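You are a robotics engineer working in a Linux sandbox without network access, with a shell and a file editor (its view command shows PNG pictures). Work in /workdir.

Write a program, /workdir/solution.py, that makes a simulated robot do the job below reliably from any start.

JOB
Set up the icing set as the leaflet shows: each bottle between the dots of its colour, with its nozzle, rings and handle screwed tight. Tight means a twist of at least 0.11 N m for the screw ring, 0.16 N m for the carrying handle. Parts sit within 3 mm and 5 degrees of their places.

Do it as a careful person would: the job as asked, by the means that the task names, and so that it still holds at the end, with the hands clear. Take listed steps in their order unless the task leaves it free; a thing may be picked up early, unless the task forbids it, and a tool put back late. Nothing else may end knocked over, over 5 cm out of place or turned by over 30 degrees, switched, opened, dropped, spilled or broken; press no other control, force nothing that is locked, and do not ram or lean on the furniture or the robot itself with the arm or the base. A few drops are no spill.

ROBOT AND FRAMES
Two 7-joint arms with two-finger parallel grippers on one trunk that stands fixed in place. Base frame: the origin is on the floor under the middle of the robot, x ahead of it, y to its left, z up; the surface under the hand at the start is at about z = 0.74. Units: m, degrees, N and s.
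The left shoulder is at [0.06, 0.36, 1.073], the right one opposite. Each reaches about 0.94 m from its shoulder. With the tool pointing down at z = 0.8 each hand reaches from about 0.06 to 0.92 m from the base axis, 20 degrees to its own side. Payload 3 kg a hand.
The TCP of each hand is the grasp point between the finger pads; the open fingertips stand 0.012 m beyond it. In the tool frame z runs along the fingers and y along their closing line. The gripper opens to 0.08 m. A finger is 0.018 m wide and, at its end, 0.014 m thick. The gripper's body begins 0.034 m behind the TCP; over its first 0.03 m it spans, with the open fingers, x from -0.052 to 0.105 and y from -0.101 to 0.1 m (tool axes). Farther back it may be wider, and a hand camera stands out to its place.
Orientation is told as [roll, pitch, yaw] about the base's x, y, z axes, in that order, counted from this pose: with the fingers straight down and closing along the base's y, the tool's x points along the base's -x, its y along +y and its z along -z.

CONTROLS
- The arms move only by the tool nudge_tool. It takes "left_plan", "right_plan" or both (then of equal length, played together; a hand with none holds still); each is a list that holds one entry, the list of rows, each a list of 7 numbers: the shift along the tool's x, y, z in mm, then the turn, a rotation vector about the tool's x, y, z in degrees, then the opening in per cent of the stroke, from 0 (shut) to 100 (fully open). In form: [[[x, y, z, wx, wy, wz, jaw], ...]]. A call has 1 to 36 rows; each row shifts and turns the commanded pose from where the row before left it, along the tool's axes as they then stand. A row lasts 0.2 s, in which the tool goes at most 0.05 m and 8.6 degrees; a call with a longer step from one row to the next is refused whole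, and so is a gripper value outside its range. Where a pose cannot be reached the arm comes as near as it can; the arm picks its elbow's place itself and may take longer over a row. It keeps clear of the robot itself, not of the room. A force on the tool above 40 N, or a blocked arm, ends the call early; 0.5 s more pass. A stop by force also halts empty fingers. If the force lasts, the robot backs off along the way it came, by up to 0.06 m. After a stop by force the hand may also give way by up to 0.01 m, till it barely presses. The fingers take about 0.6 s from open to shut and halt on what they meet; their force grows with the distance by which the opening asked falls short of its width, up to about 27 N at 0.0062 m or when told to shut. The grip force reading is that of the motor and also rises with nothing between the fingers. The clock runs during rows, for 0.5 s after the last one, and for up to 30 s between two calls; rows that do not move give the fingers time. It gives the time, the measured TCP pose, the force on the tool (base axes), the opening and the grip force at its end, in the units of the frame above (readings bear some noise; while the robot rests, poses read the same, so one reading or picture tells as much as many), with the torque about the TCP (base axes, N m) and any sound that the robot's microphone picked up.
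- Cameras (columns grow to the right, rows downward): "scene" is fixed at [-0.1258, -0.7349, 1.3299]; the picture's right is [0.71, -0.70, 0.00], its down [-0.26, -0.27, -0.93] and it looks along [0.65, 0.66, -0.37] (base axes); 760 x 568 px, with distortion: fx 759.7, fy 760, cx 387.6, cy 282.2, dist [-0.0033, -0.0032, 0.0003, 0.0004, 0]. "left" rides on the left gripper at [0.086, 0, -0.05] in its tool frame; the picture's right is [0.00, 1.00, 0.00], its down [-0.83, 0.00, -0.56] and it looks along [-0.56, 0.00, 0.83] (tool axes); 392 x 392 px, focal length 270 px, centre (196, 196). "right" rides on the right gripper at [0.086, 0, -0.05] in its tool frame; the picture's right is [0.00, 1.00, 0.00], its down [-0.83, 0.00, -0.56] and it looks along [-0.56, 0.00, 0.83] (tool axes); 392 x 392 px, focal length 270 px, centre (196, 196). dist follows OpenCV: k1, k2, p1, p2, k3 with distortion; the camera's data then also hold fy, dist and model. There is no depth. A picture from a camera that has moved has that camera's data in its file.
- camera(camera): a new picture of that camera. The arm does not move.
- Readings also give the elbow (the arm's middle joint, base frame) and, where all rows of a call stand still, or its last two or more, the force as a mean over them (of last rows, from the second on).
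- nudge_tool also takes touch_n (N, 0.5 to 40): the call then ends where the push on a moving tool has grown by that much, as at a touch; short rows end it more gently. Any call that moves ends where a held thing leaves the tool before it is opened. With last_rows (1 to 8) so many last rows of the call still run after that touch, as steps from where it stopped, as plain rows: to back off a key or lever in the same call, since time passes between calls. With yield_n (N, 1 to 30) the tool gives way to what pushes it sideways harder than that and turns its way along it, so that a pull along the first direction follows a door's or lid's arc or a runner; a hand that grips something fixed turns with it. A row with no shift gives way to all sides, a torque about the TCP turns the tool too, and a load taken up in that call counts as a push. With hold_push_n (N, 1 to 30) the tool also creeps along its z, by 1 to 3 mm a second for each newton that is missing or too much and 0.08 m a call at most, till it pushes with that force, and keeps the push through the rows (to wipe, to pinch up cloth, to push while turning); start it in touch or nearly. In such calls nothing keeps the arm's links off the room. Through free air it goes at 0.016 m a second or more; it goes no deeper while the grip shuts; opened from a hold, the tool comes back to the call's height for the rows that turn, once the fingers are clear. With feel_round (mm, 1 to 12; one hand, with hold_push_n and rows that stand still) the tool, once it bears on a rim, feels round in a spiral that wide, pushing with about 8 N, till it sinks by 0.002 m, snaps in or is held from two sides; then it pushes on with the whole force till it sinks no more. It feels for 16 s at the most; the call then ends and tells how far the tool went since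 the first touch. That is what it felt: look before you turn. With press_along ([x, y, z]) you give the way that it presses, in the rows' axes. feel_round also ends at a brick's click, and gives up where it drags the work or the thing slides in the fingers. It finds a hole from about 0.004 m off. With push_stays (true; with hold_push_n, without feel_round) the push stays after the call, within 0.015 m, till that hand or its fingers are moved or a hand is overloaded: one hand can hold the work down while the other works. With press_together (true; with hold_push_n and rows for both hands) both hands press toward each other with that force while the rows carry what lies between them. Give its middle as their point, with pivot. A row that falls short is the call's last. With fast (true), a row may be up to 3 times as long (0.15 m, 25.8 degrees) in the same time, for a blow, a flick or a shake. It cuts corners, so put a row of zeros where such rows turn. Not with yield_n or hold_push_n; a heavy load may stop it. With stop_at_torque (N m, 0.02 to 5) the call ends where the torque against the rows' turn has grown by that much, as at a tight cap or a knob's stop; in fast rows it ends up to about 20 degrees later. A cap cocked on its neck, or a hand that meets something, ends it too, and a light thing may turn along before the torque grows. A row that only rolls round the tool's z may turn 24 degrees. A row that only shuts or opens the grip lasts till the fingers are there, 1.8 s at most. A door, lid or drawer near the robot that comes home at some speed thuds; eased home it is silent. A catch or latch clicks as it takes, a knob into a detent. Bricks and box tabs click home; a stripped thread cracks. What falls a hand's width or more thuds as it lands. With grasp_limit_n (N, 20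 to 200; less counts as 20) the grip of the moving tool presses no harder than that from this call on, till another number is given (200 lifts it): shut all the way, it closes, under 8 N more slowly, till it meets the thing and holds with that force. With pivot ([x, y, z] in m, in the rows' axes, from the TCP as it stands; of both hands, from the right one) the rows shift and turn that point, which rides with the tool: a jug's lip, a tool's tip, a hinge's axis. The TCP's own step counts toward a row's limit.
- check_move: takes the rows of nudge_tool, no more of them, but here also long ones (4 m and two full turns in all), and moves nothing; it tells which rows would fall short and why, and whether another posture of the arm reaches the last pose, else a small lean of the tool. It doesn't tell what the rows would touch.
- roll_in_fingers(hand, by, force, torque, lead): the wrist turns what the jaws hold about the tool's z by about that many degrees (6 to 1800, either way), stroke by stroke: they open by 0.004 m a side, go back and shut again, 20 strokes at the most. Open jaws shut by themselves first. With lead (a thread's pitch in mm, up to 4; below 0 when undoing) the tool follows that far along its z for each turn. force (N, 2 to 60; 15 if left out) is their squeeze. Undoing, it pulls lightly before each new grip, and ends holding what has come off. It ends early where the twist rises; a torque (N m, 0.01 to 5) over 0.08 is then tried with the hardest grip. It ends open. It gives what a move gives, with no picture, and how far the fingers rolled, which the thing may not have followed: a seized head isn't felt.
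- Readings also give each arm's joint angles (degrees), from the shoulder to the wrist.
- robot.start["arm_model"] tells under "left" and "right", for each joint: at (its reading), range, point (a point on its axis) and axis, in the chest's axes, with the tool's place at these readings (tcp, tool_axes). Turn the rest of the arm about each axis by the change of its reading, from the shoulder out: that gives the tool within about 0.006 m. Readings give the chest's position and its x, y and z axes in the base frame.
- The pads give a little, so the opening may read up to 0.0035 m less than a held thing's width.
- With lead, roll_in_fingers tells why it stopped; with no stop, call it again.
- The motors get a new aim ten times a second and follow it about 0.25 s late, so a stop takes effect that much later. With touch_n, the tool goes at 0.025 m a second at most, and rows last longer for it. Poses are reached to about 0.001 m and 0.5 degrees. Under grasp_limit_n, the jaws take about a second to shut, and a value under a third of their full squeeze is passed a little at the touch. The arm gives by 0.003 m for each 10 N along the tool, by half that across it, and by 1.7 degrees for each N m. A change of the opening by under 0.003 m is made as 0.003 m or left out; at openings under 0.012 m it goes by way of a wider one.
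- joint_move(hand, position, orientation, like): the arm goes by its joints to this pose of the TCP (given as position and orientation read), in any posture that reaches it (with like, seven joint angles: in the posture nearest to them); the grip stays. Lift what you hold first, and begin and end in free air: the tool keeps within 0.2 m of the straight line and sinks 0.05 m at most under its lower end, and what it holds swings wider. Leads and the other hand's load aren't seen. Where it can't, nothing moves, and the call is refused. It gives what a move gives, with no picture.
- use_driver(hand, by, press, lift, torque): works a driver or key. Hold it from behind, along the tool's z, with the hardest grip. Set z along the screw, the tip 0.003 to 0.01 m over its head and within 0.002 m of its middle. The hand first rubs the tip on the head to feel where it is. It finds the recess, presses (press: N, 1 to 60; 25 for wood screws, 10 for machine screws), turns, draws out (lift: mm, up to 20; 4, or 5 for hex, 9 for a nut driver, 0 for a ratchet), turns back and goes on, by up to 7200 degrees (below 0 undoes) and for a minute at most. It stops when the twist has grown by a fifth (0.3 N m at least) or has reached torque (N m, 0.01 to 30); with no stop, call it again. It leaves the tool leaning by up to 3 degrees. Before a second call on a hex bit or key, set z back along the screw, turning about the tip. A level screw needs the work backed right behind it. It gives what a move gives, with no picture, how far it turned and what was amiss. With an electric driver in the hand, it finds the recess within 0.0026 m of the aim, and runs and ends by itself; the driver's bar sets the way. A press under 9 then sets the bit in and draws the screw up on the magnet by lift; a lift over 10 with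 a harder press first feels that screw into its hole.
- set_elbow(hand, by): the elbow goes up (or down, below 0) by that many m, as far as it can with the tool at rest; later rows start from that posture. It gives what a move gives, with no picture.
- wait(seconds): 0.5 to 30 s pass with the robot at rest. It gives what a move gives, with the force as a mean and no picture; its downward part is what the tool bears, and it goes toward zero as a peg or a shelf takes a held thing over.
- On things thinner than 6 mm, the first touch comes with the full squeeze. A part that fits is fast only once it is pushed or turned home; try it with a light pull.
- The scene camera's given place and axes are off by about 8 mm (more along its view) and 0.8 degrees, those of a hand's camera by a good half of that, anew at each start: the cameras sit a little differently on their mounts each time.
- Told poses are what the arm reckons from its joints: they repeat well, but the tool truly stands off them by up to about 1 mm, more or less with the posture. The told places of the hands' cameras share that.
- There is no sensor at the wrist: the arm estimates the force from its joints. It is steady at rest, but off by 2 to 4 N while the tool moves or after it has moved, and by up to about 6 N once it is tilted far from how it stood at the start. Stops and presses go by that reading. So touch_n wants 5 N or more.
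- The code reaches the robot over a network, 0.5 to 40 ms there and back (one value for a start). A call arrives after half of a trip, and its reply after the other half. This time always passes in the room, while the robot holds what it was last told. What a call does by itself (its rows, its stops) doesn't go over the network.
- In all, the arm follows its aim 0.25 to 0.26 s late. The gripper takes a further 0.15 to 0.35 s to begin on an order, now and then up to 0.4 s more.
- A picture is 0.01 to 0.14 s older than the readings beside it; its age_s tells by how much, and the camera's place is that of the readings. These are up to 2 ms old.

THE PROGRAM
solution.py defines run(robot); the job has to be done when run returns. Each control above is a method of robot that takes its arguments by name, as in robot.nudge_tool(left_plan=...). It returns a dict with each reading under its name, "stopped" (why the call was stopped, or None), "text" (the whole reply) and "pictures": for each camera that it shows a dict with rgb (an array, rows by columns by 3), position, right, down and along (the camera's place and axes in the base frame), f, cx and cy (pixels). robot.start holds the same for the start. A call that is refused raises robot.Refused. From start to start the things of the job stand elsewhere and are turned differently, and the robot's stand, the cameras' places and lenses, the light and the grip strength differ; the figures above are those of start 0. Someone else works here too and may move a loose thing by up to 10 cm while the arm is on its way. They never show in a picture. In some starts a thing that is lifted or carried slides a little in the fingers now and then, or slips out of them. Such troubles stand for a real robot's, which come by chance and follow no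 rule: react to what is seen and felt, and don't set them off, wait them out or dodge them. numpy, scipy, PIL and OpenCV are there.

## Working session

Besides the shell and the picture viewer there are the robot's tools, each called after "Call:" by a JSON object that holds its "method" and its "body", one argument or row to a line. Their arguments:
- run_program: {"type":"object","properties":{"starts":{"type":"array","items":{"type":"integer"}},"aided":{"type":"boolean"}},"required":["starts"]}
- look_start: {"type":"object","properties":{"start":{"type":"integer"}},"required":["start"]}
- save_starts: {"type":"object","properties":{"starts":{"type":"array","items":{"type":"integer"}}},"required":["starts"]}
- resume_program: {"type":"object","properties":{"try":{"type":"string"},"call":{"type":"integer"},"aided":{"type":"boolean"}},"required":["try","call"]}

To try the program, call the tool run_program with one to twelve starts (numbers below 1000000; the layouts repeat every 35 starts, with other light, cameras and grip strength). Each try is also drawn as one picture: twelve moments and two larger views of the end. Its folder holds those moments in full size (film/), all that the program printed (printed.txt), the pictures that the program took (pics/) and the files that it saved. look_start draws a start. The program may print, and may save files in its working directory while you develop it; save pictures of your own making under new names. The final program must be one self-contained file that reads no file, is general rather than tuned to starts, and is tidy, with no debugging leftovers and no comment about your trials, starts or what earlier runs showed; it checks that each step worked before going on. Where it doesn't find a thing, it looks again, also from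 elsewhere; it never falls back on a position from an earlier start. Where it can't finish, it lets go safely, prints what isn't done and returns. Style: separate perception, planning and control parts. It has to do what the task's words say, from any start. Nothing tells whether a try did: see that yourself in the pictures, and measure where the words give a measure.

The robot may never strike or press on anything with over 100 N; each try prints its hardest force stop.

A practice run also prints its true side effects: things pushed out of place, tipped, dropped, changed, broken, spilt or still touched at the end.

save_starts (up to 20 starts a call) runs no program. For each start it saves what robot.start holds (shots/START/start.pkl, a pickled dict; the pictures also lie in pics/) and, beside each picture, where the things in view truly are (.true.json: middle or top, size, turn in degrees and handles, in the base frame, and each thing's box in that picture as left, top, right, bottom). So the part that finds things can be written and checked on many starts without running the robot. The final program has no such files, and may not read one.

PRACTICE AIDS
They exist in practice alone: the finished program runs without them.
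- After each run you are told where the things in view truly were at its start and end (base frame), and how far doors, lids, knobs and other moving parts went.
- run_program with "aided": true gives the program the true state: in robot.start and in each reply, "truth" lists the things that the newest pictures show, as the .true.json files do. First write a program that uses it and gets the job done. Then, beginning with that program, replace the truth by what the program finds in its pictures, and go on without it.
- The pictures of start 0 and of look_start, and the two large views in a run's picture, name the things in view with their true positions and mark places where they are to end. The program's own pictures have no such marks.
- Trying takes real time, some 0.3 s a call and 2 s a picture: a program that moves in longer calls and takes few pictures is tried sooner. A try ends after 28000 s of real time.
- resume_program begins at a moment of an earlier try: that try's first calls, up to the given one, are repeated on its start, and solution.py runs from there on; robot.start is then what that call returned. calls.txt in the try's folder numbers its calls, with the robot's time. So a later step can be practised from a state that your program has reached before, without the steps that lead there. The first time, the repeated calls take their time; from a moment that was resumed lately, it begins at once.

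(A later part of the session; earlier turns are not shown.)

```bash
cd /workdir; sed -n 228,405p src/p7_ctrl.py
```

```text
    # Finding things

    def sweep(self, arm, x=0.62):
        """Views of an arm's side of the table from high up."""
        arm.jaw = STROKE
        views = []
        for y in (0.44, 0.24, 0.04) if arm.side == "left" else (-0.28, -0.1):
            target = vec(x, y, TABLE)
            views += self.look_at(arm, target, 0.44, -SIDES[arm.side] * bearing(target - shoulder(arm.side)), 76)
        return views

    def calibrate_camera(self, arm, views):
        centre = self.scene.caddy @ (CADDY_HEIGHT * UP)
        for swings in ((40, -30, -100), (10, -60, 70)):
            for swing in swings:
                views += self.look_at(arm, centre, 0.26, swing, 62)
            result = calibrate(views, self.scene.caddy)
            if result:
                arm.mount, caddy = result
                for view in views:
                    view.remount(arm.mount)
                return caddy
        raise Setback(f"the {arm.side} camera could not be calibrated")

    def survey(self):
        scene, left, right = self.scene, self.arms["left"], self.arms["right"]
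        views = []
        for x in (0.62, 0.52, 0.7):
            views += self.sweep(left, x)
            scene.caddy, scene.leaflet = find_caddy(views), find_leaflet(views)
            if scene.caddy and scene.leaflet:
                break
        else:
            raise Setback("the caddy or the leaflet was not found")
        scene.caddy = self.calibrate_camera(left, views)
        more = self.sweep(right)
        self.calibrate_camera(right, more)
        views += more
        scene.table, scene.leaflet = find_table(views), find_leaflet(views) or scene.leaflet
        scene.read(views)
        self.overview = views

    def look_round(self, point):
        """Yields ever more views of the surroundings of a point."""
        arm, views = self.nearest_arm(point), []
        arm.jaw = STROKE
        for distance, stances in ((0.3, ((40, 62), (-45, 62))), (0.38, ((-100, 75), (75, 55)))):
            for swing, elevation in stances:
                views += self.look_at(arm, vec(*point[:2], TABLE + 0.02), distance, swing, elevation)
            if views:
                yield views

    def look_for(self, part):
        """Yields ever more views in which to seek a lost part: (views, the point it is near, the support to ask)."""
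        near = part.last_seen
        for views in () if near is None else self.look_round(near):
            yield views, near, Scene.FOUND
        for x, least in ((0.62, Scene.SEEN), (0.48, Scene.HINTED), (0.76, Scene.HINTED)):
            views = [view for arm in self.arms.values() for view in self.sweep(arm, x)]
            self.scene.table = find_table(self.overview + views)
            yield views, None, least

    def search(self, part):
        """Looks for a lost part, and inspects the likeliest sightings until one is borne out."""
        fits, inspected = [], []
        for views, near, least in self.look_for(part):
            fits = sorted(fits + self.scene.sightings(part, views, near), key=lambda fit: -fit.support)
            fresh = (fit for fit in fits if fit.support > least
                     and all(np.linalg.norm(fit.pose @ part.kind.middle - point) > 0.02 for point in inspected))
            for fit in itertools.islice(fresh, 3):
                part.pose = fit.pose
                inspected.append(part.middle)
                if self.inspect(part):
                    return
        part.last_seen = None
        raise Setback(f"the {part.name} was not found")

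    def search_caddy(self):
        """Finds the caddy again, and checks that what was put on it is still there."""
        scene = self.scene
        for views in self.look_round(scene.caddy.p):
            if not scene.confirm_caddy(views):
                scene.move_caddy(find_caddy(views) or scene.caddy)
            if scene.confirm_caddy(views):
                self.caddy_in_doubt = False
                for colour in (c for c in COLOURS if self.ring_on.get(c) not in self.tight):
                    for part in (part for part in (scene.bottles[colour], scene.nozzles[colour]) if part.seated):
                        fit = scene.measure(part, part.pose, views)
                        if fit.seen > 0.3 and fit.support < Scene.SEEN:
                            part.lose()
                return
        raise Setback("the caddy was not found")

    def doubt_caddy(self, what):
        self.caddy_in_doubt = True
        raise Setback(f"the {what} was not where it had been")

    # Taking and placing

    def measure_grip(self, arm):
        """Looks at the part in the fingers and notes how it lies there. Returns the view."""
        part, grip = arm.load
        view = arm.look()
        if not arm.grips():
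            raise Setback(f"the {part.name} left the fingers")
        fit = fit_held(part, grip, view)
        if fit.support > 0.3:
            part.pose, arm.load = fit.pose, (part, view.tool.inverse() @ fit.pose)
        return view

    def inspect(self, part):
        """Measures a part from two sides at close range. Returns False, and gives it up for lost, if it isn't there."""
        for _ in range(3):
            arm, views, point = self.nearest_arm(part.middle), [], part.middle
            arm.jaw = STROKE
            for tool in self.planner.close_viewpoints(arm.side, part):
                self.travel(arm, tool)
                views.append(arm.look())
            if not self.scene.find(part, views, point):
                break
            if np.linalg.norm(part.middle - point) < 0.03:
                part.close_views = views
                return True
        part.lose()
        return False

    def locate(self, part):
        """Makes sure of a part's pose: inspects it if it has fallen over, and searches for it if it is lost."""
        if part.pose and not part.close_views and not is_upright(part.pose):
            self.inspect(part)
        if part.pose is None:
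            self.search(part)

    def approach(self, part, move):
        """Brings open fingers round a part. Returns the arm, or None if the part lies otherwise than was planned for."""
        scene, arm = self.scene, self.arms[move.side]
        arm.jaw = max(move.grasp.opening, 0.05)
        self.travel(arm, move.take.backed(Planner.HOVER))
        view, before = arm.look(), part.pose
        scene.update([view], part)
        if not (scene.confirm(part, [view]) and (not part.close_views or scene.confirm(part, part.close_views + [view]))):
            part.close_views = []
            if not scene.find(part, [view], part.middle, Scene.CERTAIN):
                part.lose()
            return None
        take = (part.pose @ before.inverse() @ move.take if part.kind.name == "bottle" or not is_upright(before)
                else move.take.shifted(part.pose.p - before.p))
        room = Obstacles(scene, arm.side, part).clearance(take, move.grasp.opening, retreat=Planner.HOVER)
        if take.gap(move.take)[0] > 0.006 or room < 0.0015 or strain(arm.side, take) == np.inf:
            return None
        part.misses[move.grasp.key] += 1
        arm.close_in(part, move.grasp, take)
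        return arm

    def take(self, part, move):
        """Grasps a part and lifts it. Returns the arm, or None if the part lies otherwise than was planned for.

        A handle that sits cocked on its peg is set straight first, as it would take the rack along.
        """
        arm = self.approach(part, move)
        if arm:
            arm.shut_on(part)
            part.misses.clear()
            if part is self.scene.handle and 4 < angle_between(part.pose.axis, UP) < 30:
                arm.straight(self.placing_pose(arm, arm.aim, Pose(part.pose.p)))
            arm.straight(arm.aim.shifted(0.03 * UP))
        return arm

    def placing_pose(self, arm, near, goal):
        """The tool pose close to near that puts the held part's base and axis on a goal."""
        part, grip = arm.load
        R = aligning(near.R @ grip.axis, goal.axis) @ near.R
        if part.kind.name == "bottle":
            sideways = goal.R.T @ R @ grip.R[:, 0]
            R = turn(goal.axis, -wrap(bearing(sideways), 90)) @ R
        return Pose(goal.p - R @ grip.p, R)
```

```bash
cd /workdir; cat src/p6_plan.py
```

```text
# ----------------------------------------------------------------------------------------------------------------
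# Planning
# ----------------------------------------------------------------------------------------------------------------

def shoulder(side):
    return vec(0.06, 0.36 * SIDES[side], 1.073)


def parking_pose(side):
    return Pose(vec(0.34, 0.47 * SIDES[side], 1.08), TOOL_DOWN)


def posture(side, tool):
    """For an arm with its elbow up: distance from shoulder to wrist, and the angles of the last three joints.

    A tool that lies nearly in the arm's own plane may bend backward, past the line of the forearm.
    """
    base, z = shoulder(side), tool.axis
    flange = tool.p - 0.2068 * z
    hinge = unit(np.cross(UP, flange - base))
    for _ in range(3):
        line = flange - 0.088 * unit(np.cross(z, hinge)) - base
        stretch = np.linalg.norm(line)
        dip = np.arccos(np.clip((stretch ** 2 + 0.3928 ** 2 - 0.3266 ** 2) / (2 * stretch * 0.3928), -1, 1)) + 0.211
        across = unit(np.cross(UP, line))
        forearm = (np.cos(dip) * line + np.sin(dip) * np.cross(across, line)) / stretch
        hinge = np.cross(forearm, z)
        bend, twist = np.degrees([np.arctan2(hinge @ across, forearm @ z), np.arcsin(across @ z)])
        if -90 < bend < 15 and abs(twist) < 10:
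            hinge = across
        else:
            hinge, bend = unit(hinge), angle_between(forearm, z)
            twist = np.degrees(np.arctan2(np.cross(across, hinge) @ forearm, across @ hinge))
    roll = np.degrees(np.arctan2(hinge @ tool.R[:, 0], hinge @ tool.R[:, 1]))
    middle = 45 * SIDES[side]
    return stretch, twist, bend, middle + wrap(roll - middle)


def strain(side, tool):
    """How awkward a tool pose is for an arm; infinite where it is out of reach."""
    stretch, twist, bend, roll = posture(side, tool)
    twist, off_middle = abs(twist), abs(roll - 45 * SIDES[side])
    if not (0.2 < stretch < 0.712 and twist < 125 and (-22 if twist < 10 else 15) < bend < 155 and off_middle < 157):
        return np.inf
    return (2 * ramp(stretch, 0.685, 0.712) ** 2 + ramp(stretch, 0.33, 0.2) + ramp(off_middle, 110, 157)
            + 0.3 * off_middle / 160 + ramp(twist, 60, 125) + ramp(bend, 120, 155)
            + ramp(bend, 35, 15) * (0.3 + ramp(twist, 2, 12)) + ramp(bend, 0, -22)
            + 2 * ramp(tool.backed(0.2).p[0], 0.25, 0.15) * ramp(SIDES[side] * tool.backed(0.2).p[1], 0.1, -0.1))


def gripper_blocks(opening):
    """The gripper as boxes (low corner, high corner) in the tool frame: fingertips, fingers, then the body."""
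    fingers = [((-0.009, 0, -0.007), (0.009, 0.0145, 0.011)), ((-0.011, 0.008, -0.020), (0.011, 0.028, -0.007)),
               ((-0.014, 0.016, -0.034), (0.014, 0.042, -0.020))]
    blocks = [np.sort((np.array(f) + vec(0, opening / 2, 0)) * vec(1, side, 1), 0) for f in fingers for side in (-1, 1)]
    return np.array(blocks + [((-0.036, -0.101, -0.11), (0.036, 0.101, -0.034)),
                              ((-0.052, -0.05, -0.11), (0.107, 0.05, -0.034)),
                              ((-0.06, -0.06, -0.27), (0.06, 0.06, -0.11))])


def gripper_points(opening, step):
    return Shape([box(*block.T) for block in gripper_blocks(opening)], None, step=step).skin


class Obstacles:
    """All that one hand has to keep clear of, as points, with the table as a plane.

    The other hand is taken to be parked unless its pose is given.
    """

    HAND = gripper_points(0.05, 0.014)

    def __init__(self, scene, side, without=None, other_hand=None):
        clouds = [(other_hand or parking_pose(OTHER[side])) @ self.HAND]
        clouds += [pose @ shape.skin for shape, pose in scene.solids(without)]
        clouds += [pose @ PEG.skin for pose in scene.on_rack(RACK_PEG, RACK_HEIGHT)]
        if scene.table is not None:
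            for a, b in zip(scene.table, np.roll(scene.table, -1, 0)):
                if unit(b - a)[0] < -0.9 and a[1] > 0.5:
                    edge = np.linspace(a, b, int(np.linalg.norm(b - a) / 0.03) + 2) @ np.eye(2, 3)
                    clouds += [edge + z * UP for z in np.arange(TABLE, 1.25, 0.03)]
        self.points = np.vstack(clouds)

    def nearby(self, pose, blocks, reach=0.035):
        """The points round some boxes, in the boxes' frame."""
        local = (self.points - pose.p) @ pose.R
        return local[((local > blocks[:, 0].min(0) - reach) & (local < blocks[:, 1].max(0) + reach)).all(1)]

    def clearance(self, tool, opening, load=None, retreat=0.0):
        """The gap between the nearest obstacle and the gripper, swept back by retreat, or its load (part, grip).

        What lies wholly below the fingertips, as the surface under a part does, doesn't count against them.
        """
        blocks = gripper_blocks(opening)
        blocks[:, 0, 2] -= retreat
        lowest = (blocks * tool.R[2]).min(1).sum(1)
        over_table = tool.p[2] + lowest - TABLE
        gap = min(over_table[2:].min() - 0.003, 1.0 if over_table[:2].min() > 0.0015 else 0.0)
        if gap > 0:
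            local = self.nearby(tool, blocks)
            level = local[local @ tool.R[2] > lowest[:2].min() - 0.0012] if retreat else local
            gap = min(gap, block_distance(blocks[2:], local), block_distance(blocks[:2], level) + 0.002)
        if load is not None:
            shape, pose = load[0].shape, tool @ load[1]
            gap = min(gap, block_distance(shape.boxes, self.nearby(pose, shape.boxes)),
                      (pose @ shape.points)[:, 2].min() - TABLE)
        return gap


class Grasp:
    """A way to hold a part: how high on its axis, at what angle to it, how far short of it, and the jaws' widths."""

    def __init__(self, height, angle, width, opening, short=0.0):
        self.height, self.angle, self.width, self.opening, self.short = height, angle, width, opening, short
        self.key = height, angle, opening, short

    def risk(self, part):
        return (self.opening - self.width < 0.01) + 1.5 * ramp(self.short, 0.003, 0.009) + part.misses[self.key]

    def tool(self, pose, around):
        """The tool's pose for a part at pose, turned about the part's axis by around."""
        held = Pose(self.height * UP, turn(UP, around) @ turn((0, 1, 0), self.angle) @ TOOL_DOWN)
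        return pose @ held.backed(self.short)


def both_ways(*angles):
    return sorted({way * angle for angle in angles for way in (-1, 1)}, key=abs)


def grasps_for(part, pose):
    """The grasps that suit a part as it rests; for an upright part the first one is straight from above."""
    kind, upright = part.kind.name, is_upright(pose)
    if kind == "bottle":
        return ([Grasp(0.071, a, 0.0439, 0.057) for a in both_ways(0, 8, 16, 28, 40)]
                + [Grasp(h, a, 0.0439, 0.055, short) for short in (0, 0.012) for h in (0.066, 0.045, 0.022)
                   for a in both_ways(55, 68, 80, 90, 105, 125) if not upright])
    if kind == "nozzle":
        return ([Grasp(0.0235 + abs(a) * 0.00008, a, 0.0164, w) for w in (0.034, 0.025)
                 for a in both_ways(0, 7, 14, 21, 28)] if pose.axis[2] > 0.5 else
                [Grasp(0.003, a, 0.0225, 0.037, 0.004) for a in both_ways(106, 113, 121, 129, 136, 150, 165, 180)]
                + [Grasp(0.018, a, 0.0164, 0.028, short) for short in (0.0055, 0.009)
                   for a in both_ways(55, 70, 82, 94, 106, 120, 135)])
    if kind == "handle":
        return ([Grasp(0.131, a, 0.0307, 0.05) for a in both_ways(0, 10, 20, 30, 45)]
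                + [Grasp(h, a, width, width + 0.016, short) for short in (0.002, 0.006, 0.009)
                   for h, width in ((0.097, 0.009), (0.08, 0.009), (0.127, 0.0307), (0.06, 0.009))
                   for a in both_ways(63, 72, 81, 90, 99, 108) if not upright])
    if abs(pose.axis[2]) < 0.5:
        return [Grasp(0.007, a, 0.0332, 0.047, 0.002) for a in both_ways(50, 60, 70, 90, 110, 120, 130)]
    leans = both_ways(0, 8, 16, 24)
    return ([Grasp(0.015 + abs(a) * 0.0001, a, 0.0332, w) for w in (0.047, 0.040) for a in leans] if pose.axis[2] > 0 else
            [Grasp(0.0005 - abs(a) * 0.0001, 180 + a, 0.0332, w) for w in (0.047, 0.040) for a in leans])


def laid(shape, point, tilt, direction):
    """The pose in which a tilted shape touches a level surface, with its middle over a point of it."""
    R = turn(UP, direction) @ turn((0, 1, 0), tilt)
    pose = Pose(point - R @ shape.middle, R)
    return pose.shifted((point[2] - (pose @ shape.points)[:, 2].min()) * UP)


class Move:
    """A planned transfer: the hand, its grasp, the tool's poses for taking and placing, and the part's goal.

    Where the goal lies in the air, onward is the other hand's move from there.
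    """

    def __init__(self, cost, side, grasp, take, place, goal, onward=None):
        self.cost, self.side, self.grasp, self.take, self.place, self.goal = cost, side, grasp, take, place, goal
        self.onward = onward


class Stroke:
    """A planned draw or push with the shut fingertips: the hand, the tool's first and last pose, and the part's goal."""

    def __init__(self, cost, side, pushing, first, last, goal):
        self.cost, self.side, self.pushing, self.first, self.last, self.goal = cost, side, pushing, first, last, goal


class Planner:
    HOVER, STROKE_COST = 0.10, 12.0

    def __init__(self, scene):
        self.scene = scene

    def stance(self, side, part, pose, grasp, obstacles, budget=np.inf, most_lean=180):
        """The best way (cost, tool pose) within a budget in which a hand can hold a part at a pose and get away."""
        options = []
        for around in range(0, 360, 90 if part.kind.name == "bottle" else 10):
            tool = grasp.tool(pose, around)
            lean = angle_between(tool.axis, -UP)
            if lean <= most_lean and 0.03 * min(lean, 30) < budget:
                options.append((strain(side, tool) + 0.03 * min(lean, 30), tool))
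        best = (budget, None)
        for cost, tool in sorted(options, key=lambda o: o[0]):
            if cost >= best[0] - 0.02:
                break
            cost += max(strain(side, tool.backed(self.HOVER)) - strain(side, tool), 0)
            gap = obstacles.clearance(tool, grasp.opening, retreat=self.HOVER) if cost < best[0] else 0
            if gap > 0.002:
                best = min(best, (cost + 3 * ramp(gap, 0.014, 0.002) ** 2, tool), key=lambda b: b[0])
        return best

    def plan(self, part, goals, straight=False, start=None):
        """The best transfer of a part to one of some goals (cost, pose); straight keeps the tool on its axis."""
        start = start or part.pose
        best = Move(self.STROKE_COST, None, None, None, None, None)
        for side in sorted(SIDES, key=lambda s: np.linalg.norm(start.p - shoulder(s))):
            obstacles = Obstacles(self.scene, side, part)
            for grasp in grasps_for(part, start):
                if straight and grasp.angle:
                    continue
                taking, take = self.stance(side, part, start, grasp, obstacles, best.cost - grasp.risk(part), 45)
                for extra, goal in goals if take else ():
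                    spent = grasp.risk(part) + taking + extra
                    placing, place = self.stance(side, part, goal, grasp, obstacles, best.cost - spent)
                    if place:
                        best = Move(spent + placing, side, grasp, take, place, goal)
        return best if best.side else None

    def free_spots(self, part, count=3):
        """Bare places on the table that both hands reach well, as (cost, point), best first."""
        things = np.vstack([pose @ shape.skin[::3] for shape, pose in self.scene.solids(part)])
        spots = []
        for point in box(np.arange(0.40, 0.66, 0.02), np.arange(-0.16, 0.3, 0.02), (TABLE,)):
            room = np.linalg.norm((things - point)[:, :2], axis=1).min()
            if room > 0.04 and self.scene.on_table(point, 0.04):
                spots.append((2 * ramp(room, 0.13, 0.04) + 3 * np.linalg.norm(point[:2] - (0.48, 0.02)), point))
        chosen = []
        for cost, point in sorted(spots, key=lambda s: s[0]):
            if len(chosen) < count and all(np.linalg.norm(point - other) > 0.06 for _, other in chosen):
                chosen.append((cost, point))
        return chosen

    def landing(self, side, part, grasp):
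        """The best way (cost, tool pose, goal) in which a hand can stand a part up on a bare place, or None."""
        obstacles = Obstacles(self.scene, side, part)
        options = [(extra, *self.stance(side, part, Pose(point), grasp, obstacles), Pose(point))
                   for extra, point in self.free_spots(part)]
        return min(((extra + cost, tool, goal) for extra, cost, tool, goal in options if tool),
                   key=lambda o: o[0], default=None)

    def meeting(self, side, part, holds):
        """A pose in the air for a part that both hands hold; holds gives their tools' poses in the part's frame."""
        sides, options = (side, OTHER[side]), []
        for point in box((0.44, 0.52), (-0.1, 0.0, 0.1), (0.88, 0.93, 0.98, 1.04)):
            for direction, tilt, spin in box((70, 90, 110), (50, 70, 90), range(0, 360, 30)):
                pose = Pose(point, turn(UP, -SIDES[side] * direction) @ turn((0, 1, 0), tilt) @ turn(UP, spin))
                cost = 6 * (point[2] - 0.88)
                for hand, hold in zip(sides, holds):
                    cost += strain(hand, pose @ hold) if cost < 4 else np.inf
                options.append((cost, pose))
        obstacles = [Obstacles(self.scene, hand, part) for hand in sides]
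        for cost, pose in sorted(options, key=lambda o: o[0]):
            if cost < 4 and all(strain(hand, (pose @ hold).backed(self.HOVER)) < 3
                                and room.clearance(pose @ hold, 0.05, retreat=self.HOVER) > 0.025
                                for hand, hold, room in zip(sides, holds, obstacles)):
                return pose
        return None

    def plan_handover(self, part, start):
        """A transfer in which one hand holds a fallen part out, and the other takes it by its top and stands it up."""
        origin = Pose(0 * UP)
        top = grasps_for(part, origin)[0]
        top.opening = top.width + 0.011
        approach = gripper_blocks(top.opening) - np.array([self.HOVER * UP, 0 * UP])
        options = []
        for side in SIDES:
            obstacles = Obstacles(self.scene, side, part)
            for grasp in grasps_for(part, start):
                cost, take = self.stance(side, part, start, grasp, obstacles, 8.0, 45)
                for around in (90, 270) if take else ():
                    holds = grasp.tool(origin, 0), top.tool(origin, around)
                    giver = holds[1].inverse() @ holds[0] @ gripper_points(grasp.width, 0.005)
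                    gaps = [block_distance(blocks, giver) for blocks in (approach, gripper_blocks(top.width))]
                    if min(gaps) > 0.0015:
                        options.append((cost + part.misses[grasp.key] + 2 * ramp(gaps[0], 0.008, 0.0015),
                                        side, grasp, take, holds))
        for cost, side, grasp, take, holds in sorted(options, key=lambda o: o[0])[:6]:
            pose, landing = self.meeting(side, part, holds), self.landing(OTHER[side], part, top)
            if pose and landing:
                onward = Move(landing[0], OTHER[side], top, pose @ holds[1], *landing[1:])
                return Move(cost, side, grasp, take, pose @ holds[0], pose, onward)
        return None

    def plan_righting(self, part, start):
        """A transfer that stands a part up on a bare place; a ring on its edge is tipped onto either face."""
        kind, spots = part.kind.name, self.free_spots(part)
        if kind == "ring" and abs(start.axis[2]) < 0.5:
            goals = [(tilt / 70, laid(part.shape, spots[0][1], tilt, direction))
                     for tilt in (35, 48, 132, 145) for direction in range(0, 360, 45)]
        elif kind in ("ring", "nozzle") and start.axis[2] < 0.5:
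            return self.plan_handover(part, start)
        else:
            goals = [(cost, Pose(point)) for cost, point in spots]
        return self.plan(part, goals, start=start)

    def plan_relay(self, part):
        """A transfer to a bare place: standing the part up there if it can, else laying it down handily."""
        move = self.plan_righting(part, part.pose)
        if move and move.cost < 4 or part.pose.axis[2] > 0.5:
            return move
        tilt = min((rest[0] for rest in part.kind.rests), key=lambda t: abs(t - angle_between(part.pose.axis, UP)))
        for (_, point), direction in itertools.product(self.free_spots(part, 2), (180, 90, 270, 0)):
            goal = laid(part.shape, point, tilt, direction)
            first = self.plan(part, [(0, goal.shifted(0.004 * UP))])
            second = first and self.plan_righting(part, goal)
            margin = 1 if np.linalg.norm((part.middle - point)[:2]) > 0.04 else 3
            if second and (move is None or max(first.cost, second.cost) < move.cost - margin):
                return first
        return move

    def plan_clearing(self, part, cost):
        """A loose neighbour that is worth moving aside, as a part could then be taken at well under some cost."""
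        def cost_without(things):
            poses = [thing.pose for thing in things]
            for thing in things:
                thing.pose = None
            move = self.plan_relay(part) or self.plan_stroke(part)
            for thing, pose in zip(things, poses):
                thing.pose = pose
            return move.cost if move else np.inf

        def distance(other):
            return np.linalg.norm((other.pose @ other.shape.points - part.middle)[:, :2], axis=1).min()

        near = [other for other in self.scene.others(part)
                if not other.seated and distance(other) < 0.05 + other.shape.height and self.plan_relay(other)]
        if not near or cost_without(near) + 1.5 >= cost:
            return None
        return min(near, key=lambda other: (cost_without([other]), distance(other) - other.shape.height))

    def ways_out(self, part):
        """The level strokes that run a part into nothing, as (way then left to open ground, direction, length)."""
        things = np.vstack([pose @ shape.skin for shape, pose in self.scene.solids(part)])
        things = things[things[:, 2] > (part.pose @ part.shape.points)[:, 2].min() + 0.004]
        grid = table_grid(TABLE, 0.01, x=(0.26, 1.0))[..., :2]
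        room, headroom = (KDTree(points[:, :2]).query(grid)[0] for points in (things, things[things[:, 2] > TABLE + 0.06]))
        inside = depth_inside(self.scene.table, grid.reshape(-1, 2)).reshape(room.shape)
        reach = np.min([np.linalg.norm(grid - shoulder(side)[:2], axis=2) for side in SIDES], 0)
        passable = (room > 0.012) & (headroom > 0.035) & (inside > 0.02)
        reached, way = passable & (room > 0.045) & (headroom > 0.125) & (reach < 0.7) & (inside > 0.04), 0 * room
        for _ in range(50):
            way += 0.01 * ~reached
            reached = ndimage.binary_dilation(reached, mask=passable)

        def gap(shift):
            return block_distance(part.shape.boxes, part.pose.shifted(shift).inverse() @ things)

        least, options = min(gap(0 * UP), 0.002) - 0.001, []
        for direction in (heading(angle) for angle in range(0, 360, 15)):
            for length in itertools.takewhile(lambda length: gap(length * direction) > least, np.arange(1, 16) * 0.01):
                cell = np.linalg.norm(grid - (part.middle + length * direction)[:2], axis=2).argmin()
                if length > 0.025:
                    effort = 0.1 * length * (2 - abs(direction @ part.pose.axis))
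                    options.append((way.flat[cell] + effort, direction, length))
        return sorted(options, key=lambda o: o[0])

    def plan_stroke(self, part):
        """A stroke of the shut fingertips that brings a part that can't be grasped into the open.

        They press on its top and draw it, or else push it from behind, as always on the rack, which would slide along.
        """
        skin, tips = part.pose @ part.shape.skin, box((-0.009, 0.009), (-0.012, 0.012), (0.011,))
        top = vec(*part.middle[:2], skin[np.linalg.norm((skin - part.middle)[:, :2], axis=1) < 0.006, 2].max())
        floor = self.scene.floor_under(part.pose @ part.shape.middle)
        with_part, without_part = ({side: Obstacles(self.scene, side, without) for side in SIDES}
                                   for without in (None, part))

        def clear(side, tool, obstacles):
            return strain(side, tool) < np.inf and obstacles[side].clearance(tool, 0, retreat=self.HOVER) > 0.003

        @cache
        def stances(pushing, *point):
            options = []
            for side, lean, toward, yaw in itertools.product(SIDES, range(0, 49, 12), *[range(0, 360, 30)] * 2):
                R = turn(heading(toward), lean) @ turn(UP, yaw) @ TOOL_DOWN
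                lowest = R @ np.average(tips, 0, np.exp(-tips @ R[2] / 0.002))
                tool = Pose(point - (vec(*(R @ tips.mean(0))[:2], lowest[2]) if pushing else lowest), R)
                if ((lean or not toward) and clear(side, tool, with_part if pushing else without_part)
                        and strain(side, tool.backed(self.HOVER)) < 4):
                    options.append((0.03 * lean + strain(side, tool), side, tool))
            return sorted(options, key=lambda o: o[0])[:40]

        strokes = []
        for way, direction, length in self.ways_out(part):
            run_up = ((top - skin) @ direction).max() + (0.026 if floor == RACK_HEIGHT else 0.02)
            behind = vec(*top[:2], TABLE + floor + 0.003) - run_up * direction
            strokes += [(way, False, top, direction, 0, length)] * (floor != RACK_HEIGHT)
            strokes += [(way + 0.03 + abs(aside), True, behind + aside * np.cross(UP, direction), direction, run_up, length)
                        for aside in (0, 0.006, -0.006)]
        for cost, pushing, point, direction, run_up, length in sorted(strokes, key=lambda s: s[0]):
            for _, side, tool in stances(pushing, *point):
                path = [tool.shifted(share * (run_up + length) * direction) for share in (1, 0.8, 0.6, 0.4, 0.2)]
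                if all(clear(side, pose, without_part) for pose in path):
                    return Stroke(self.STROKE_COST + 30 * cost, side, pushing, tool, path[0],
                                  part.pose.shifted(length * direction))
        return None

    def close_viewpoints(self, side, part):
        """Two tool poses from which the hand's camera sees a part closely, unhidden and from different sides."""
        skin, centre, options = part.pose @ part.shape.skin[::7], part.pose @ part.shape.middle, []
        for swing, elevation in itertools.product(range(-100, 81, 30), (55, 72)):
            tool = self.viewpoint(side, centre, 0.17 + part.shape.radius, swing, elevation)
            if tool:
                eye = tool @ CAMERA_PLACE
                hidden = np.any([shape.hides(pose.inverse() @ eye, pose.inverse() @ skin)
                                 for shape, pose in self.scene.solids(part)], 0).mean()
                options.append((3 * hidden + 3 * np.linalg.norm(eye - centre) + abs(swing) / 500, eye - centre, tool))
        pairs = [(a[0] + b[0] + ramp(angle_between(a[1], b[1]), 50, 10), [a[2], b[2]])
                 for a, b in itertools.combinations(options, 2)]
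        return min(pairs, key=lambda pair: pair[0], default=(0, []))[1]

    def viewpoint(self, side, target, distance, swing=0, elevation=65):
        """A tool pose from which the hand's camera looks at a point, as near to the wish as is possible."""
        obstacles = Obstacles(self.scene, side)
        outward = bearing(target - shoulder(side))
        for easing in np.linspace(0, 1, 6):
            for farther in (0, 0.05, 0.1):
                direction = outward + SIDES[side] * swing * (1 - 0.5 * easing)
                steepness = elevation + (40 - elevation) * easing
                R = turn(UP, direction) @ turn((0, 1, 0), steepness + CAMERA_PITCH - 90) @ TOOL_DOWN
                along = R @ vec(-np.sin(np.radians(CAMERA_PITCH)), 0, np.cos(np.radians(CAMERA_PITCH)))
                tool = Pose(target - along * (distance + farther) - R @ CAMERA_PLACE, R)
                if strain(side, tool) < 2 and obstacles.clearance(tool, STROKE) > 0.028:
                    return tool
        return None

    def route(self, side, start, end, opening, load, other_hand):
        """A path of poses from start to end that clears everything, going as low as that allows."""
        obstacles = Obstacles(self.scene, side, load and load[0], other_hand)
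        at_start, at_end = (min(obstacles.clearance(pose, opening, load) - 0.003, 0.022) for pose in (start, end))
        low, top = sorted((start.p[2], end.p[2]))
        options = [[start, end]]
        for pull in (0, 0.12):
            for z in np.arange(top if pull else low + 0.02, max(top, 1.06) + 0.021, 0.02):
                lifted = [Pose(vec(*pose.p[:2], max(z, pose.p[2])), pose.R) for pose in (start, end)]
                via = [pose.shifted(vec(-pull, 0, 0)) for pose in lifted] if pull else []
                options.append([start, lifted[0], *via, lifted[1], end])
        best = (-np.inf, None)
        for corners in options:
            legs = [Leg(a, b, side) for a, b in zip(corners, corners[1:])]
            spare = np.inf
            for pose in (leg.at(t) for leg in legs for t in leg.samples()):
                wanted = min([0.022] + [gap + 0.5 * np.linalg.norm((pose.p - ref.p)[:2])
                                        for gap, ref in ((at_start, start), (at_end, end))])
                spare = min(spare, obstacles.clearance(pose, opening, load) - wanted,
                            max(0.714, posture(side, start)[0]) - posture(side, pose)[0])
                if spare <= best[0]:
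                    break
            if spare >= 0:
                return legs
            best = max(best, (spare, legs), key=lambda b: b[0])
        return best[1]


class Leg:
    """A straight stretch of a path.

    Given an arm's side, the tool turns the way round that its wrist allows, and on its way to another lean it bows
    toward the shoulder as far as it must to keep out of the forearm's line.
    """

    def __init__(self, start, end, side=None):
        self.start, self.end, self.bow = start, end, 0 * UP
        self.leans = [turn_between(-UP, pose.axis) for pose in (start, end)]
        self.yaws = [bearing(-(Rotation.from_rotvec(-lean).as_matrix() @ pose.R)[:, 0])
                     for lean, pose in zip(self.leans, (start, end))]
        outward = [bearing(pose.backed(0.2).p - shoulder(side)) - posture(side, pose)[3] if side else 0
                   for pose in (start, end)]
        expected = outward[1] - outward[0]
        self.yaws[1] = self.yaws[0] + expected + wrap(self.yaws[1] - self.yaws[0] - expected)
        if side and angle_between(start.axis, end.axis) > 40:
            across = unit(np.cross(UP, self.at(0.5).backed(0.2).p - shoulder(side)))
            self.bow = min((np.radians(angle) * across for angle in (0, 12, 24, 36)), key=partial(self.toil, side))
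        self.length = np.linalg.norm(end.p - start.p)
        self.angle = max(self.at(t).gap(self.at(t + 0.1))[1] for t in (0, 0.45, 0.9)) * 10

    def toil(self, side, bow):
        strains = [min(strain(side, self.at(t, bow)), 4) for t in np.linspace(0.1, 0.9, 9)]
        return np.mean(strains) + 0.3 * np.linalg.norm(bow)

    def at(self, t, bow=None):
        lean = (1 - t) * self.leans[0] + t * self.leans[1] + np.sin(np.pi * t) * (self.bow if bow is None else bow)
        return Pose((1 - t) * self.start.p + t * self.end.p,
                    Rotation.from_rotvec(lean).as_matrix() @ turn(UP, (1 - t) * self.yaws[0] + t * self.yaws[1]) @ TOOL_DOWN)

    def samples(self):
        return np.linspace(0, 1, int(max(self.length / 0.025, self.angle / 12)) + 2)[1:]

    def rows(self, step, turn_step):
        """Poses one row apart, easing in and out."""
        need = max(self.length / step, self.angle / turn_step)
        if need < 0.3:
            return [self.end] if self.length > 1e-5 or self.angle > 1e-3 else []
        count = np.arange(int(np.ceil(need + 1.4)))
        pace = np.minimum((np.minimum(count, count[::-1]) + 0.5) / 1.3, 1)
        return [self.at(t) for t in np.cumsum(pace) / pace.sum()]
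```

```bash
cd /workdir; ./L 22 79 370 470 210 | head -80
```

```text
 371.1 #176 nudge l 8 [0.5915,0.0501,0.9202] [-1.0,9.0,-122.0] F [0.1,0.7,-1.5] op 0.05 
 373.6 #177 nudge l 10 [0.586,-0.0584,0.8559] [-9.0,11.0,-176.0] F [-1.9,-0.7,0.2] op 0.05 
 373.6 refit ring [48] sup 0.89 seen 1.00 moved [-1.4,1.0,0.1] at [0.4875,-0.0648,0.7466] tilt 0.0 err [-1.5,0.2,-0.4] tilt 0
 373.6 refit ring [48] sup 0.84 seen 1.00 moved [-0.3,1.5,0.6] at [0.582,-0.1279,0.7473] tilt 0.0 err [-1.0,1.1,0.3] tilt 0
 373.6 refit silver nozzle [48] sup 0.52 seen 1.00 moved [-0.5,1.7,-0.2] at [0.602,-0.0388,0.7487] tilt 106.6 err [-1.0,0.2,-0.3] tilt 105
 373.6 refit silver nozzle [44,45,48] sup 0.62 seen 1.00 moved [0.7,-1.4,-0.3] at [0.6024,-0.0398,0.7492] tilt 104.2 err [-0.6,-0.8,0.2] tilt 105
 374.8 #179 nudge l 3 [0.5968,-0.0478,0.7977] [-9.0,10.0,-176.0] F [-1.9,-0.8,0.9] op 0.028 
 378.6 #180 nudge l 16 {touch_n: 12} [0.604,-0.0412,0.7574] [-8.0,10.0,-176.0] F [-4.3,0.3,9.0] op 0.0275 
 379.4 #181 nudge l 2 [0.6041,-0.0412,0.7574] [-8.0,10.0,-176.0] F [-4.3,0.4,9.3] op 0.0275 
 380.4 #182 nudge l 2 {touch_n: 12} [0.6042,-0.0416,0.7574] [-8.0,10.0,-176.0] F [-6.2,3.3,17.1] op 0.027 
 380.4 PRINT Setback: the left arm fell short.
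 381.1 #183 nudge l 1 [0.6042,-0.0416,0.7574] [-8.0,10.0,-176.0] F [-6.3,3.0,17.0] op 0.027 
 382.4 #184 nudge l 4 [0.5883,-0.057,0.8442] [-9.0,10.0,-176.0] F [0.9,-0.8,-1.1] op 0.028 
 383.3 #185 nudge l 2 [0.5886,-0.0568,0.8446] [-9.0,10.0,-176.0] F [0.3,0.0,-1.0] op 0.028 
 384.2 #186 nudge l 2 [0.5875,-0.0576,0.8541] [-9.0,10.0,-176.0] F [-0.9,-1.5,-2.3] op 0.028 
 384.2 == seat_nozzle chocolate
 384.2 handover silver nozzle 1.9s None
 384.2 plan silver nozzle 2.0s (left,cost 4.27,[0.018,94.0,0.028,0.009],[0.603,-0.041,0.759],[0.6,22.45,37.33,-61.32],[0.4,0.062,0.762],[0.34,0.26,-13.31,-39.57])
 384.2 handover silver nozzle 7.5s (left,cost 3.64,[0.003,136.0,0.037,0.004],[0.44,0.1,0.98],[0.26,-0.72,0.64],[0.42,-83.26,105.32,-66.65],[0.47,69.1,50.78,-150.51])
 384.2 -- make_room silver nozzle
 384.2 DUMP 9 relay
 384.2 -- relay silver nozzle
 384.2 -- take silver nozzle
 397.0 #187 nudge l 9 [0.5872,-0.0572,0.8554] [5.0,12.0,-114.0] F [0.2,-1.3,-1.3] op 0.05 
 399.1 #188 nudge l 8 [0.5869,-0.0581,0.8559] [13.0,3.0,-55.0] F [1.4,-0.5,-0.5] op 0.05 
 401.4 #189 nudge l 9 [0.5866,-0.0584,0.8566] [9.0,-10.0,4.0] F [1.4,0.3,0.3] op 0.05 
 401.4 refit ring [49] sup 0.88 seen 1.00 moved [-0.0,0.7,0.2] at [0.5824,-0.1287,0.7469] tilt 0.2 err [-0.6,0.3,-0.1] tilt 0
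 401.4 refit silver nozzle [49] sup 0.77 seen 1.00 moved [-0.4,-1.8,-0.5] at [0.6019,-0.0406,0.7488] tilt 104.0 err [-1.1,-0.6,0.8] tilt 104
 401.4 refit silver nozzle [44,45,49] sup 0.68 seen 1.00 moved [0.1,1.2,1.0] at [0.6021,-0.0402,0.7494] tilt 105.0 err [-0.9,-0.2,1.4] tilt 104
 402.7 #191 nudge l 3 [0.596,-0.0477,0.7983] [9.0,-11.0,4.0] F [1.3,-3.0,0.2] op 0.028 
 406.7 #192 nudge l 16 {touch_n: 12} [0.6034,-0.0415,0.7579] [8.0,-11.0,4.0] F [1.7,-1.5,0.0] op 0.028 STOP stopped in row 16 (left hand): TOUCH 
 407.8 #193 nudge l 1 [0.6033,-0.0416,0.7578] [8.0,-11.0,4.0] F [1.5,-2.1,-0.4] op 0.016 
 408.9 #194 nudge l 3 [0.6034,-0.0409,0.7879] [8.0,-11.0,4.0] F [-1.1,-1.7,-2.9] op 0.016 
 408.9 == set_down
 413.5 #195 nudge l 19 [0.4009,0.0608,0.8007] [-9.0,-12.0,-1.0] F [-0.2,-2.3,-0.4] op 0.016 
 413.5 TRUE silver star nozzle [0.401,0.059,0.792] yaw 170.0 tilt 105 was [0.603,-0.04,0.748]
 413.5 held silver nozzle 50 sup 0.38 base moved [-0.0,-0.3,-0.2] turn [0.0,0.0,-0.2] at [0.3999,0.0591,0.7925] tilt 105.8 err [-1.1,0.1,0.5] tilt 105
 414.3 #197 nudge l 1 [0.4009,0.0625,0.7953] [-9.0,-12.0,-1.0] F [-1.2,-0.3,1.1] op 0.016 
 417.9 #198 nudge l 15 {touch_n: 6} [0.4006,0.0618,0.7577] [-10.0,-12.0,-1.0] F [-1.2,-0.1,2.0] op 0.016 STOP stopped in row 15 (left hand): TOUCH 
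 419.0 #199 nudge l 1 [0.4007,0.0615,0.7585] [-10.0,-12.0,-1.0] F [-1.7,-3.0,2.1] op 0.0275 
 420.3 #200 nudge l 4 [0.38,0.079,0.8542] [-10.0,-12.0,-1.0] F [-0.4,-1.6,-1.4] op 0.028 
 420.3 DUMP 10 search
 420.3 == search silver nozzle
 421.8 #201 nudge l 5 [0.3419,0.0614,0.9667] [-0.0,6.0,-1.0] F [0.0,-0.6,-0.3] op 0.08 
 421.8 TRUE silver star nozzle [0.401,0.062,0.748] yaw 135.0 tilt 104 was [0.401,0.059,0.792]
 423.7 #203 nudge l 6 [0.3684,0.088,0.9662] [0.0,4.0,-40.0] F [-1.7,-1.6,0.4] op 0.08 
 425.6 #204 nudge l 7 [0.3981,0.1203,0.9663] [0.0,6.0,-86.0] F [-0.5,-1.1,-0.6] op 0.08 
 425.6 find silver nozzle [51,52] 7.3s | 0.59 at [0.3993,0.0628,0.7485] tilt 104.5 err [-1.7,0.8,0.5] tilt 104 | 0.58 at [0.3995,0.0626,0.7481] tilt 105.4 err [-1.5,0.6,0.1] tilt 104
 425.6 refit ring [51,52] sup 0.94 seen 1.00 moved [0.1,0.6,-0.6] at [0.4889,-0.0652,0.746] tilt 0.1 err [-0.1,-0.2,-1.0] tilt 0
 425.6 DUMP 11 inspect
 425.6 -- inspect silver nozzle
 434.6 #206 nudge l 5 [0.3957,0.0862,0.857] [0.0,-1.0,-81.0] F [-1.2,-1.8,0.0] op 0.08 
 436.7 #208 nudge l 7 [0.3861,0.0721,0.8569] [0.0,-1.0,-36.0] F [0.5,1.2,-1.4] op 0.08 
 438.6 #209 nudge l 7 [0.3759,0.0593,0.8571] [0.0,-1.0,9.0] F [0.4,0.4,0.0] op 0.08 
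 438.6 find silver nozzle [53,54] 7.7s | 0.57 at [0.3997,0.0623,0.7484] tilt 103.8 err [-1.3,0.3,0.4] tilt 104 | 0.57 at [0.3997,0.0623,0.7485] tilt 103.6 err [-1.3,0.3,0.5] tilt 104
 438.6 handover silver nozzle 2.6s None
 438.6 plan silver nozzle 0.6s (right,cost 1.14,[0.003,106.0,0.037,0.004],[0.417,0.063,0.757],[0.48,4.32,24.24,42.68],[0.417,0.06,0.761],[0.47,0.0,22.2,49.66])
 438.6 handover silver nozzle 5.6s (left,cost 3.64,[0.003,136.0,0.037,0.004],[0.44,0.1,0.98],[0.26,-0.72,0.64],[0.42,-83.26,105.32,-66.65],[0.47,69.1,50.78,-150.51])
 438.6 DUMP 12 relay
 438.6 -- relay silver nozzle
 438.6 -- take silver nozzle
 458.3 #211 nudge l 14 [0.3399,0.4706,1.0791] [-0.0,0.0,0.0] F [-0.9,-2.3,-1.3] op 0.08 
 462.1 #212 nudge r 16 [0.4205,0.0629,0.8564] [0.0,2.0,3.0] F [0.5,0.3,0.7] op 0.0495 
 462.1 refit silver nozzle [55] sup 0.54 seen 1.00 moved [1.4,-1.0,0.6] at [0.4013,0.0613,0.7484] tilt 105.6 err [0.3,-0.7,0.4] tilt 104
 462.1 refit silver nozzle [53,54,55] sup 0.50 seen 1.00 moved [-1.0,0.4,-0.8] at [0.4002,0.0617,0.7481] tilt 104.2 err [-0.8,-0.3,0.1] tilt 104
 463.5 #214 nudge r 3 [0.4192,0.0628,0.7966] [0.0,2.0,3.0] F [0.0,0.0,0.7] op 0.0365 
 467.0 #215 nudge r 15 {touch_n: 12} [0.4178,0.0629,0.753] [0.0,2.0,3.0] F [0.4,-0.5,0.2] op 0.0365 
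 468.1 #216 nudge r 1 [0.4178,0.0629,0.7529] [0.0,2.0,3.0] F [0.5,-0.6,0.5] op 0.0222 
 469.2 #217 nudge r 3 [0.4176,0.0628,0.7834] [0.0,2.0,3.0] F [0.1,-0.3,-0.7] op 0.0222 
 469.2 == set_down
```

```bash
cd /workdir; cat dev/tail.py; cat build.sh; cat L S
```

```text
# ======================= development harness =======================
import os as _os
import pickle as _pk, time as _time, traceback as _tb, builtins as _bi
_LOG = []
class _D: truth = []; n = 0; calls = 0; t = 0; known = {}
def _log(*a):
    if not _LOG: _LOG.append(open('log.txt', 'w'))
    _LOG[0].write('%6.1f ' % _D.t + ' '.join(str(x) for x in a) + '\n'); _LOG[0].flush()
def print(*a):
    _log('PRINT', *a); _bi.print('%.0f' % _D.t, *a)
_r = lambda x, k=1: np.round(np.asarray(x, float), k).tolist()
def _true(key, m):
    c = [t for t in _D.truth if key in t['name']]
    return min(c, key=lambda t: np.linalg.norm(m - t['centre'])) if c else None
def _cmp(kind, colour, pose):
    key = {'ring': 'screw', 'handle': 'handle', 'rack': 'rack'}.get(kind.name, colour)
    m = pose @ vec(0, 0, {'ring': .007, 'rack': .013}.get(kind.name, kind.shape.height / 2)); t = _true(key, m)
    s = 'at %s tilt %.1f' % (_r(m, 4), angle_between(pose.axis, UP))
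    if t: s += ' err %s tilt %d' % (_r((m - t['centre']) * 1e3), t['tilt']) + (' yaw %.1f' % wrap(bearing(pose.R[:, 0]) - t['yaw'], 90) if kind.name == 'bottle' else '')
    return s
class _Robot:
    def __init__(s, r): s._r = r; s.start = r.start; s.Refused = r.Refused; _D.truth = r.start.get('truth') or []; _D.t = r.start.get('time', 0)
    def __getattr__(s, name):
        def f(**k):
            _D.calls += 1; r = getattr(s._r, name)(**k); _D.t = r.get('time', _D.t)
            if r.get('truth'): _D.truth = r['truth']
            if name == 'camera':
                _D.last = (r['pictures'][k['camera']], k['camera']); return r
            h = k.get('hand') or ('left' if 'left_plan' in k else 'right'); o = {a: b for a, b in k.items() if 'plan' not in a and a not in ('hand', 'press_along')}
            if name != 'check_move':
                _log('  #%d' % _D.calls, name[:5], h[0], len(k[h + '_plan'][0]) if h + '_plan' in k else '', o or '', r[h + '_position'], _r(r[h + '_orientation'], 0), 'F', r[h + '_wrist_force'], 'op', r[h + '_opening'], 'j' + ','.join('%.0f' % x for x in r[h + '_joint angles']), 'E%s' % _r(r[h + '_elbow'], 2) if name == 'set_elbow' else '',
                     ('STOP ' + r['stopped'].replace('the force on the tool changed by as much as was asked', 'TOUCH|').split('|')[0][:160]) if r['stopped'] else '', {a: b for a, b in r.items() if not a.startswith(('left', 'right', 'chest', 'stopped')) and a not in ("text", "time", "truth", "pictures", "head pan, tilt")} or '')
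            return r
        return f
_look = Arm.look
def _look2(s):
    v = _look(s); _D.n += 1; v.n = _D.n
    _pk.dump(dict(pic=_D.last[0], tool=(s.pose.p, s.pose.R), opening=s.opening, mount=s.mount, side=s.side, truth=_D.truth, load=s.load and (s.load[0].kind.name, s.load[0].colour, s.load[1].p, s.load[1].R)), open('v%03d.pkl' % _D.n, 'wb'))
    _log('  #%d view %d' % (_D.calls, _D.n), s.side); _watch(); return v
Arm.look = _look2
def _watch():
    for t in _D.truth:
        if 'screw' in t['name']: continue
        k = t['name']; o = _D.known.get(k)
        if o and (np.linalg.norm(np.array(o['centre']) - t['centre']) > .004 or abs(o['tilt'] - t['tilt']) > 4): _log('    TRUE', k, t['centre'], 'yaw', t['yaw'], 'tilt', t['tilt'], 'was', o['centre'])
        _D.known[k] = t
_refit = Scene.measure; _D.quiet = 0
def _refit2(s, part, pose, views, *a, **k):
    f = _refit(s, part, pose, views, *a, **k)
    if not _D.quiet: _log('    refit', part.name, [v.n for v in views], 'sup %.2f seen %.2f' % (f.support, f.seen), 'moved', _r((f.pose.p - pose.p) * 1e3), _cmp(part.kind, part.colour, f.pose))
    return f
Scene.measure = _refit2
_cand = Scene.candidates
def _cand2(s, part, views, near=None):
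    _D.quiet += 1; t0 = _time.time(); F = _cand(s, part, views, near); _D.quiet -= 1
    _log('    find', part.name, [v.n for v in views], '%.1fs' % (_time.time() - t0), *['| %.2f %s' % (f.support, _cmp(part.kind, part.colour, f.pose)) for f in F[:2]]); return F
Scene.candidates = _cand2
_fh = fit_held
def fit_held(part, grip, view):
    f = _fh(part, grip, view); g = view.tool.inverse() @ f.pose
    _log('    held', part.name, view.n, 'sup %.2f' % f.support, 'base moved', _r((g.p - grip.p) * 1e3), 'turn', _r(Rotation.from_matrix(g.R @ grip.R.T).as_rotvec(degrees=True)), _cmp(part.kind, part.colour, f.pose)); return f
_fo = fit_outline
def fit_outline(shape, start, *a, **k):
    f = _fo(shape, start, *a, **k)
    if shape is CADDY: _log('    caddy sup %.2f seen %.2f' % (f.support, f.seen), _r((f.pose.p - start.p) * 1e3), _r(f.pose.p, 4), 'turn %.1f' % f.pose.gap(start)[1])
    return f
_feel = Arm.feel; _fr = Arm.feel_round
def _ins(s, arm, move, locate, *a, **k):
    def loc(v):
        _D.goal = locate(v); return _D.goal
    g = _insert(s, arm, move, loc, *a, **k); _log('    INSERTED', arm.load[0].name, _r((arm.load[0].pose.p - g.p) * 1e3)); return g
_insert = Job.insert; Job.insert = _ins
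def _fr2(s, w):
    _log('    TOUCH', s.load[0].name, _r((s.load[0].pose.p - _D.goal.p) * 1e3)); return _fr(s, w)
Arm.feel_round = _fr2
_cal = calibrate
def calibrate(views, caddy):
    r = _cal(views, caddy); _log('    calibrate', r and (_r(r[0][:3] * 1e3), _r(np.degrees(r[0][3:]), 2), _r(r[1].p, 4)))
    if r: _pk.dump(r[0], open('mount_%s.pkl' % _D.last[1], 'wb'))
    return r
_plan = Planner.plan
def _plan2(s, part, goals, *a, **k):
    t0 = _time.time(); m = _plan(s, part, goals, *a, **k)
    _log('    plan', part.name, '%.1fs' % (_time.time() - t0), m and (m.side, 'cost %.2f' % m.cost, _r(m.grasp.key, 4), _r(m.take.p, 3), _r(posture(m.side, m.take), 2), _r(m.place.p, 3), _r(posture(m.side, m.place), 2))); return m
Planner.plan = _plan2
_ph = Planner.plan_handover
def _ph2(s, part, start):
    t0 = _time.time(); m = _ph(s, part, start)
    _log('    handover', part.name, '%.1fs' % (_time.time() - t0), m and (m.side, 'cost %.2f' % m.cost, _r(m.grasp.key, 4), _r(m.goal.p, 3), _r(m.goal.axis, 2), _r(posture(m.side, m.place), 2), _r(posture(m.onward.side, m.onward.take), 2))); return m
Planner.plan_handover = _ph2
for _n in ('seat_bottle', 'seat_nozzle', 'screw_ring', 'screw_handle', 'survey', 'relay', 'search', 'search_caddy', 'put_aside', 'inspect', 'tighten', 'insert', 'set_down', 'take', 'hand_over', 'resume_thread', 'drag', 'make_room'):
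    def _w(f, n):
        def g(s, *a, **k):
            _log('==' if n[:2] in ('se', 'sc', 'su') else '--', n, *[getattr(x, 'name', x) for x in a if isinstance(x, (str, Part))]); return f(s, *a, **k)
        return g
    setattr(Job, _n, _w(getattr(Job, _n), _n))
def _dump(s, why):
    sc = s.scene; _D.dumps = getattr(_D, 'dumps', 0) + 1
    f = lambda p: p and (p.p, p.R)
    _pk.dump(dict(caddy=f(sc.caddy), leaflet=f(sc.leaflet), table=sc.table, parts=[(f(p.pose), p.seated) for p in [sc.rack] + sc.parts]), open('scene%02d.pkl' % _D.dumps, 'wb')); _log('    DUMP', _D.dumps, why)
def _w2(f, n):
    def g(s, *a, **k):
        _dump(s, n); return f(s, *a, **k)
    return g
Job.relay = _w2(Job.relay, 'relay'); Job.search = _w2(Job.search, 'search'); Job.drag = _w2(Job.drag, 'drag'); Job.inspect = _w2(Job.inspect, 'inspect')
_unf = Arm.unfold
def _unf2(s):
    d = wrap(s.wrist - posture(s.side, s.pose)[3])
    if abs(d) > 50: _log('    WRIST off', s.side, '%.0f' % d)
    return _unf(s)
Arm.unfold = _unf2
_run = run
def run(robot):
    t0 = _time.time()
    try: _run(_Robot(robot))
    except Exception: _log(_tb.format_exc()); _bi.print(_tb.format_exc()[-700:])
    _bi.print('sim %.0f real %.0f calls %d views %d' % (_D.t, _time.time() - t0, _D.calls, _D.n))
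#!/bin/bash
cd /workdir; cat src/p*.py > solution.py
if [ "$1" != final ]; then cat dev/tail.py >> solution.py; [ -n "$1" ] && cat dev/$1 >> solution.py; fi
python -c "compile(open('/workdir/solution.py').read(),'s','exec')" && wc -l solution.py
#!/bin/bash
# L run start t0 t1 [width]
awk -v a=${3:-0} -v b=${4:-99999} '$1>=a && $1<=b' /workdir/runs/$(printf %03d $1)_start$2/log.txt | grep -v "  #[0-9]* view" | sed -e 's/ j[-0-9,]* / /' -e "s/'//g" -e "s/{head pan.*//" -e 's/, /,/g' -e 's/  */ /g' | cut -c1-${5:-190}
#!/bin/bash
# S run : short story of every start of a run
for d in /workdir/runs/$(printf %03d $1)_start*; do [ -n "$2" ] && [ "${d##*start}" != "$2" ] && continue; echo "## ${d##*/}"; python3 - $d <<'P'
import sys,re
out=[];last=None
for l in open(sys.argv[1]+'/log.txt'):
    t=l[:6].strip(); r=l[7:].strip(); s=None
    if r.startswith('DROP'): s='\n'+t+' '+r[:r.index(' at')].replace('after ',''); wait=r.split()[-7] if 0 else None
    elif r.startswith('STEP'): s=r[5:].replace('tries ','t') if not re.search(r'ok tries [01] ',r) else None
    elif r.startswith('PRINT Setback') and 'dropped' not in r: s='!'+t+' '+re.sub(r'stopped in row \d+ \(\w+ hand\): |; the commanded.*','',r[15:])[:44]
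    elif re.match(r'(--|==) (relay|drag|hand_over|put_aside|resume)',r): s=r.split()[1]
    elif r.startswith('find') and float(t)>40:
        m=re.search(r'\| (\S+) at .*? tilt (\S+)(?: err (\[.*?\]) tilt (\d+))?',r)
        s='f:none' if not m else 'f%s/%.0f(%s,e%.0f)'%(m[1][1:],float(m[2]),m[4],sum(x*x for x in eval(m[3] or '[0]'))**.5)
    elif 'Traceback' in r or 'set_e' in r or 'WRIST' in r: s=r[:5] if 'set_e' not in r else 'elbow'
    if s and s!=last: out.append(s); last=s
print(' '.join(out))
P
done
```

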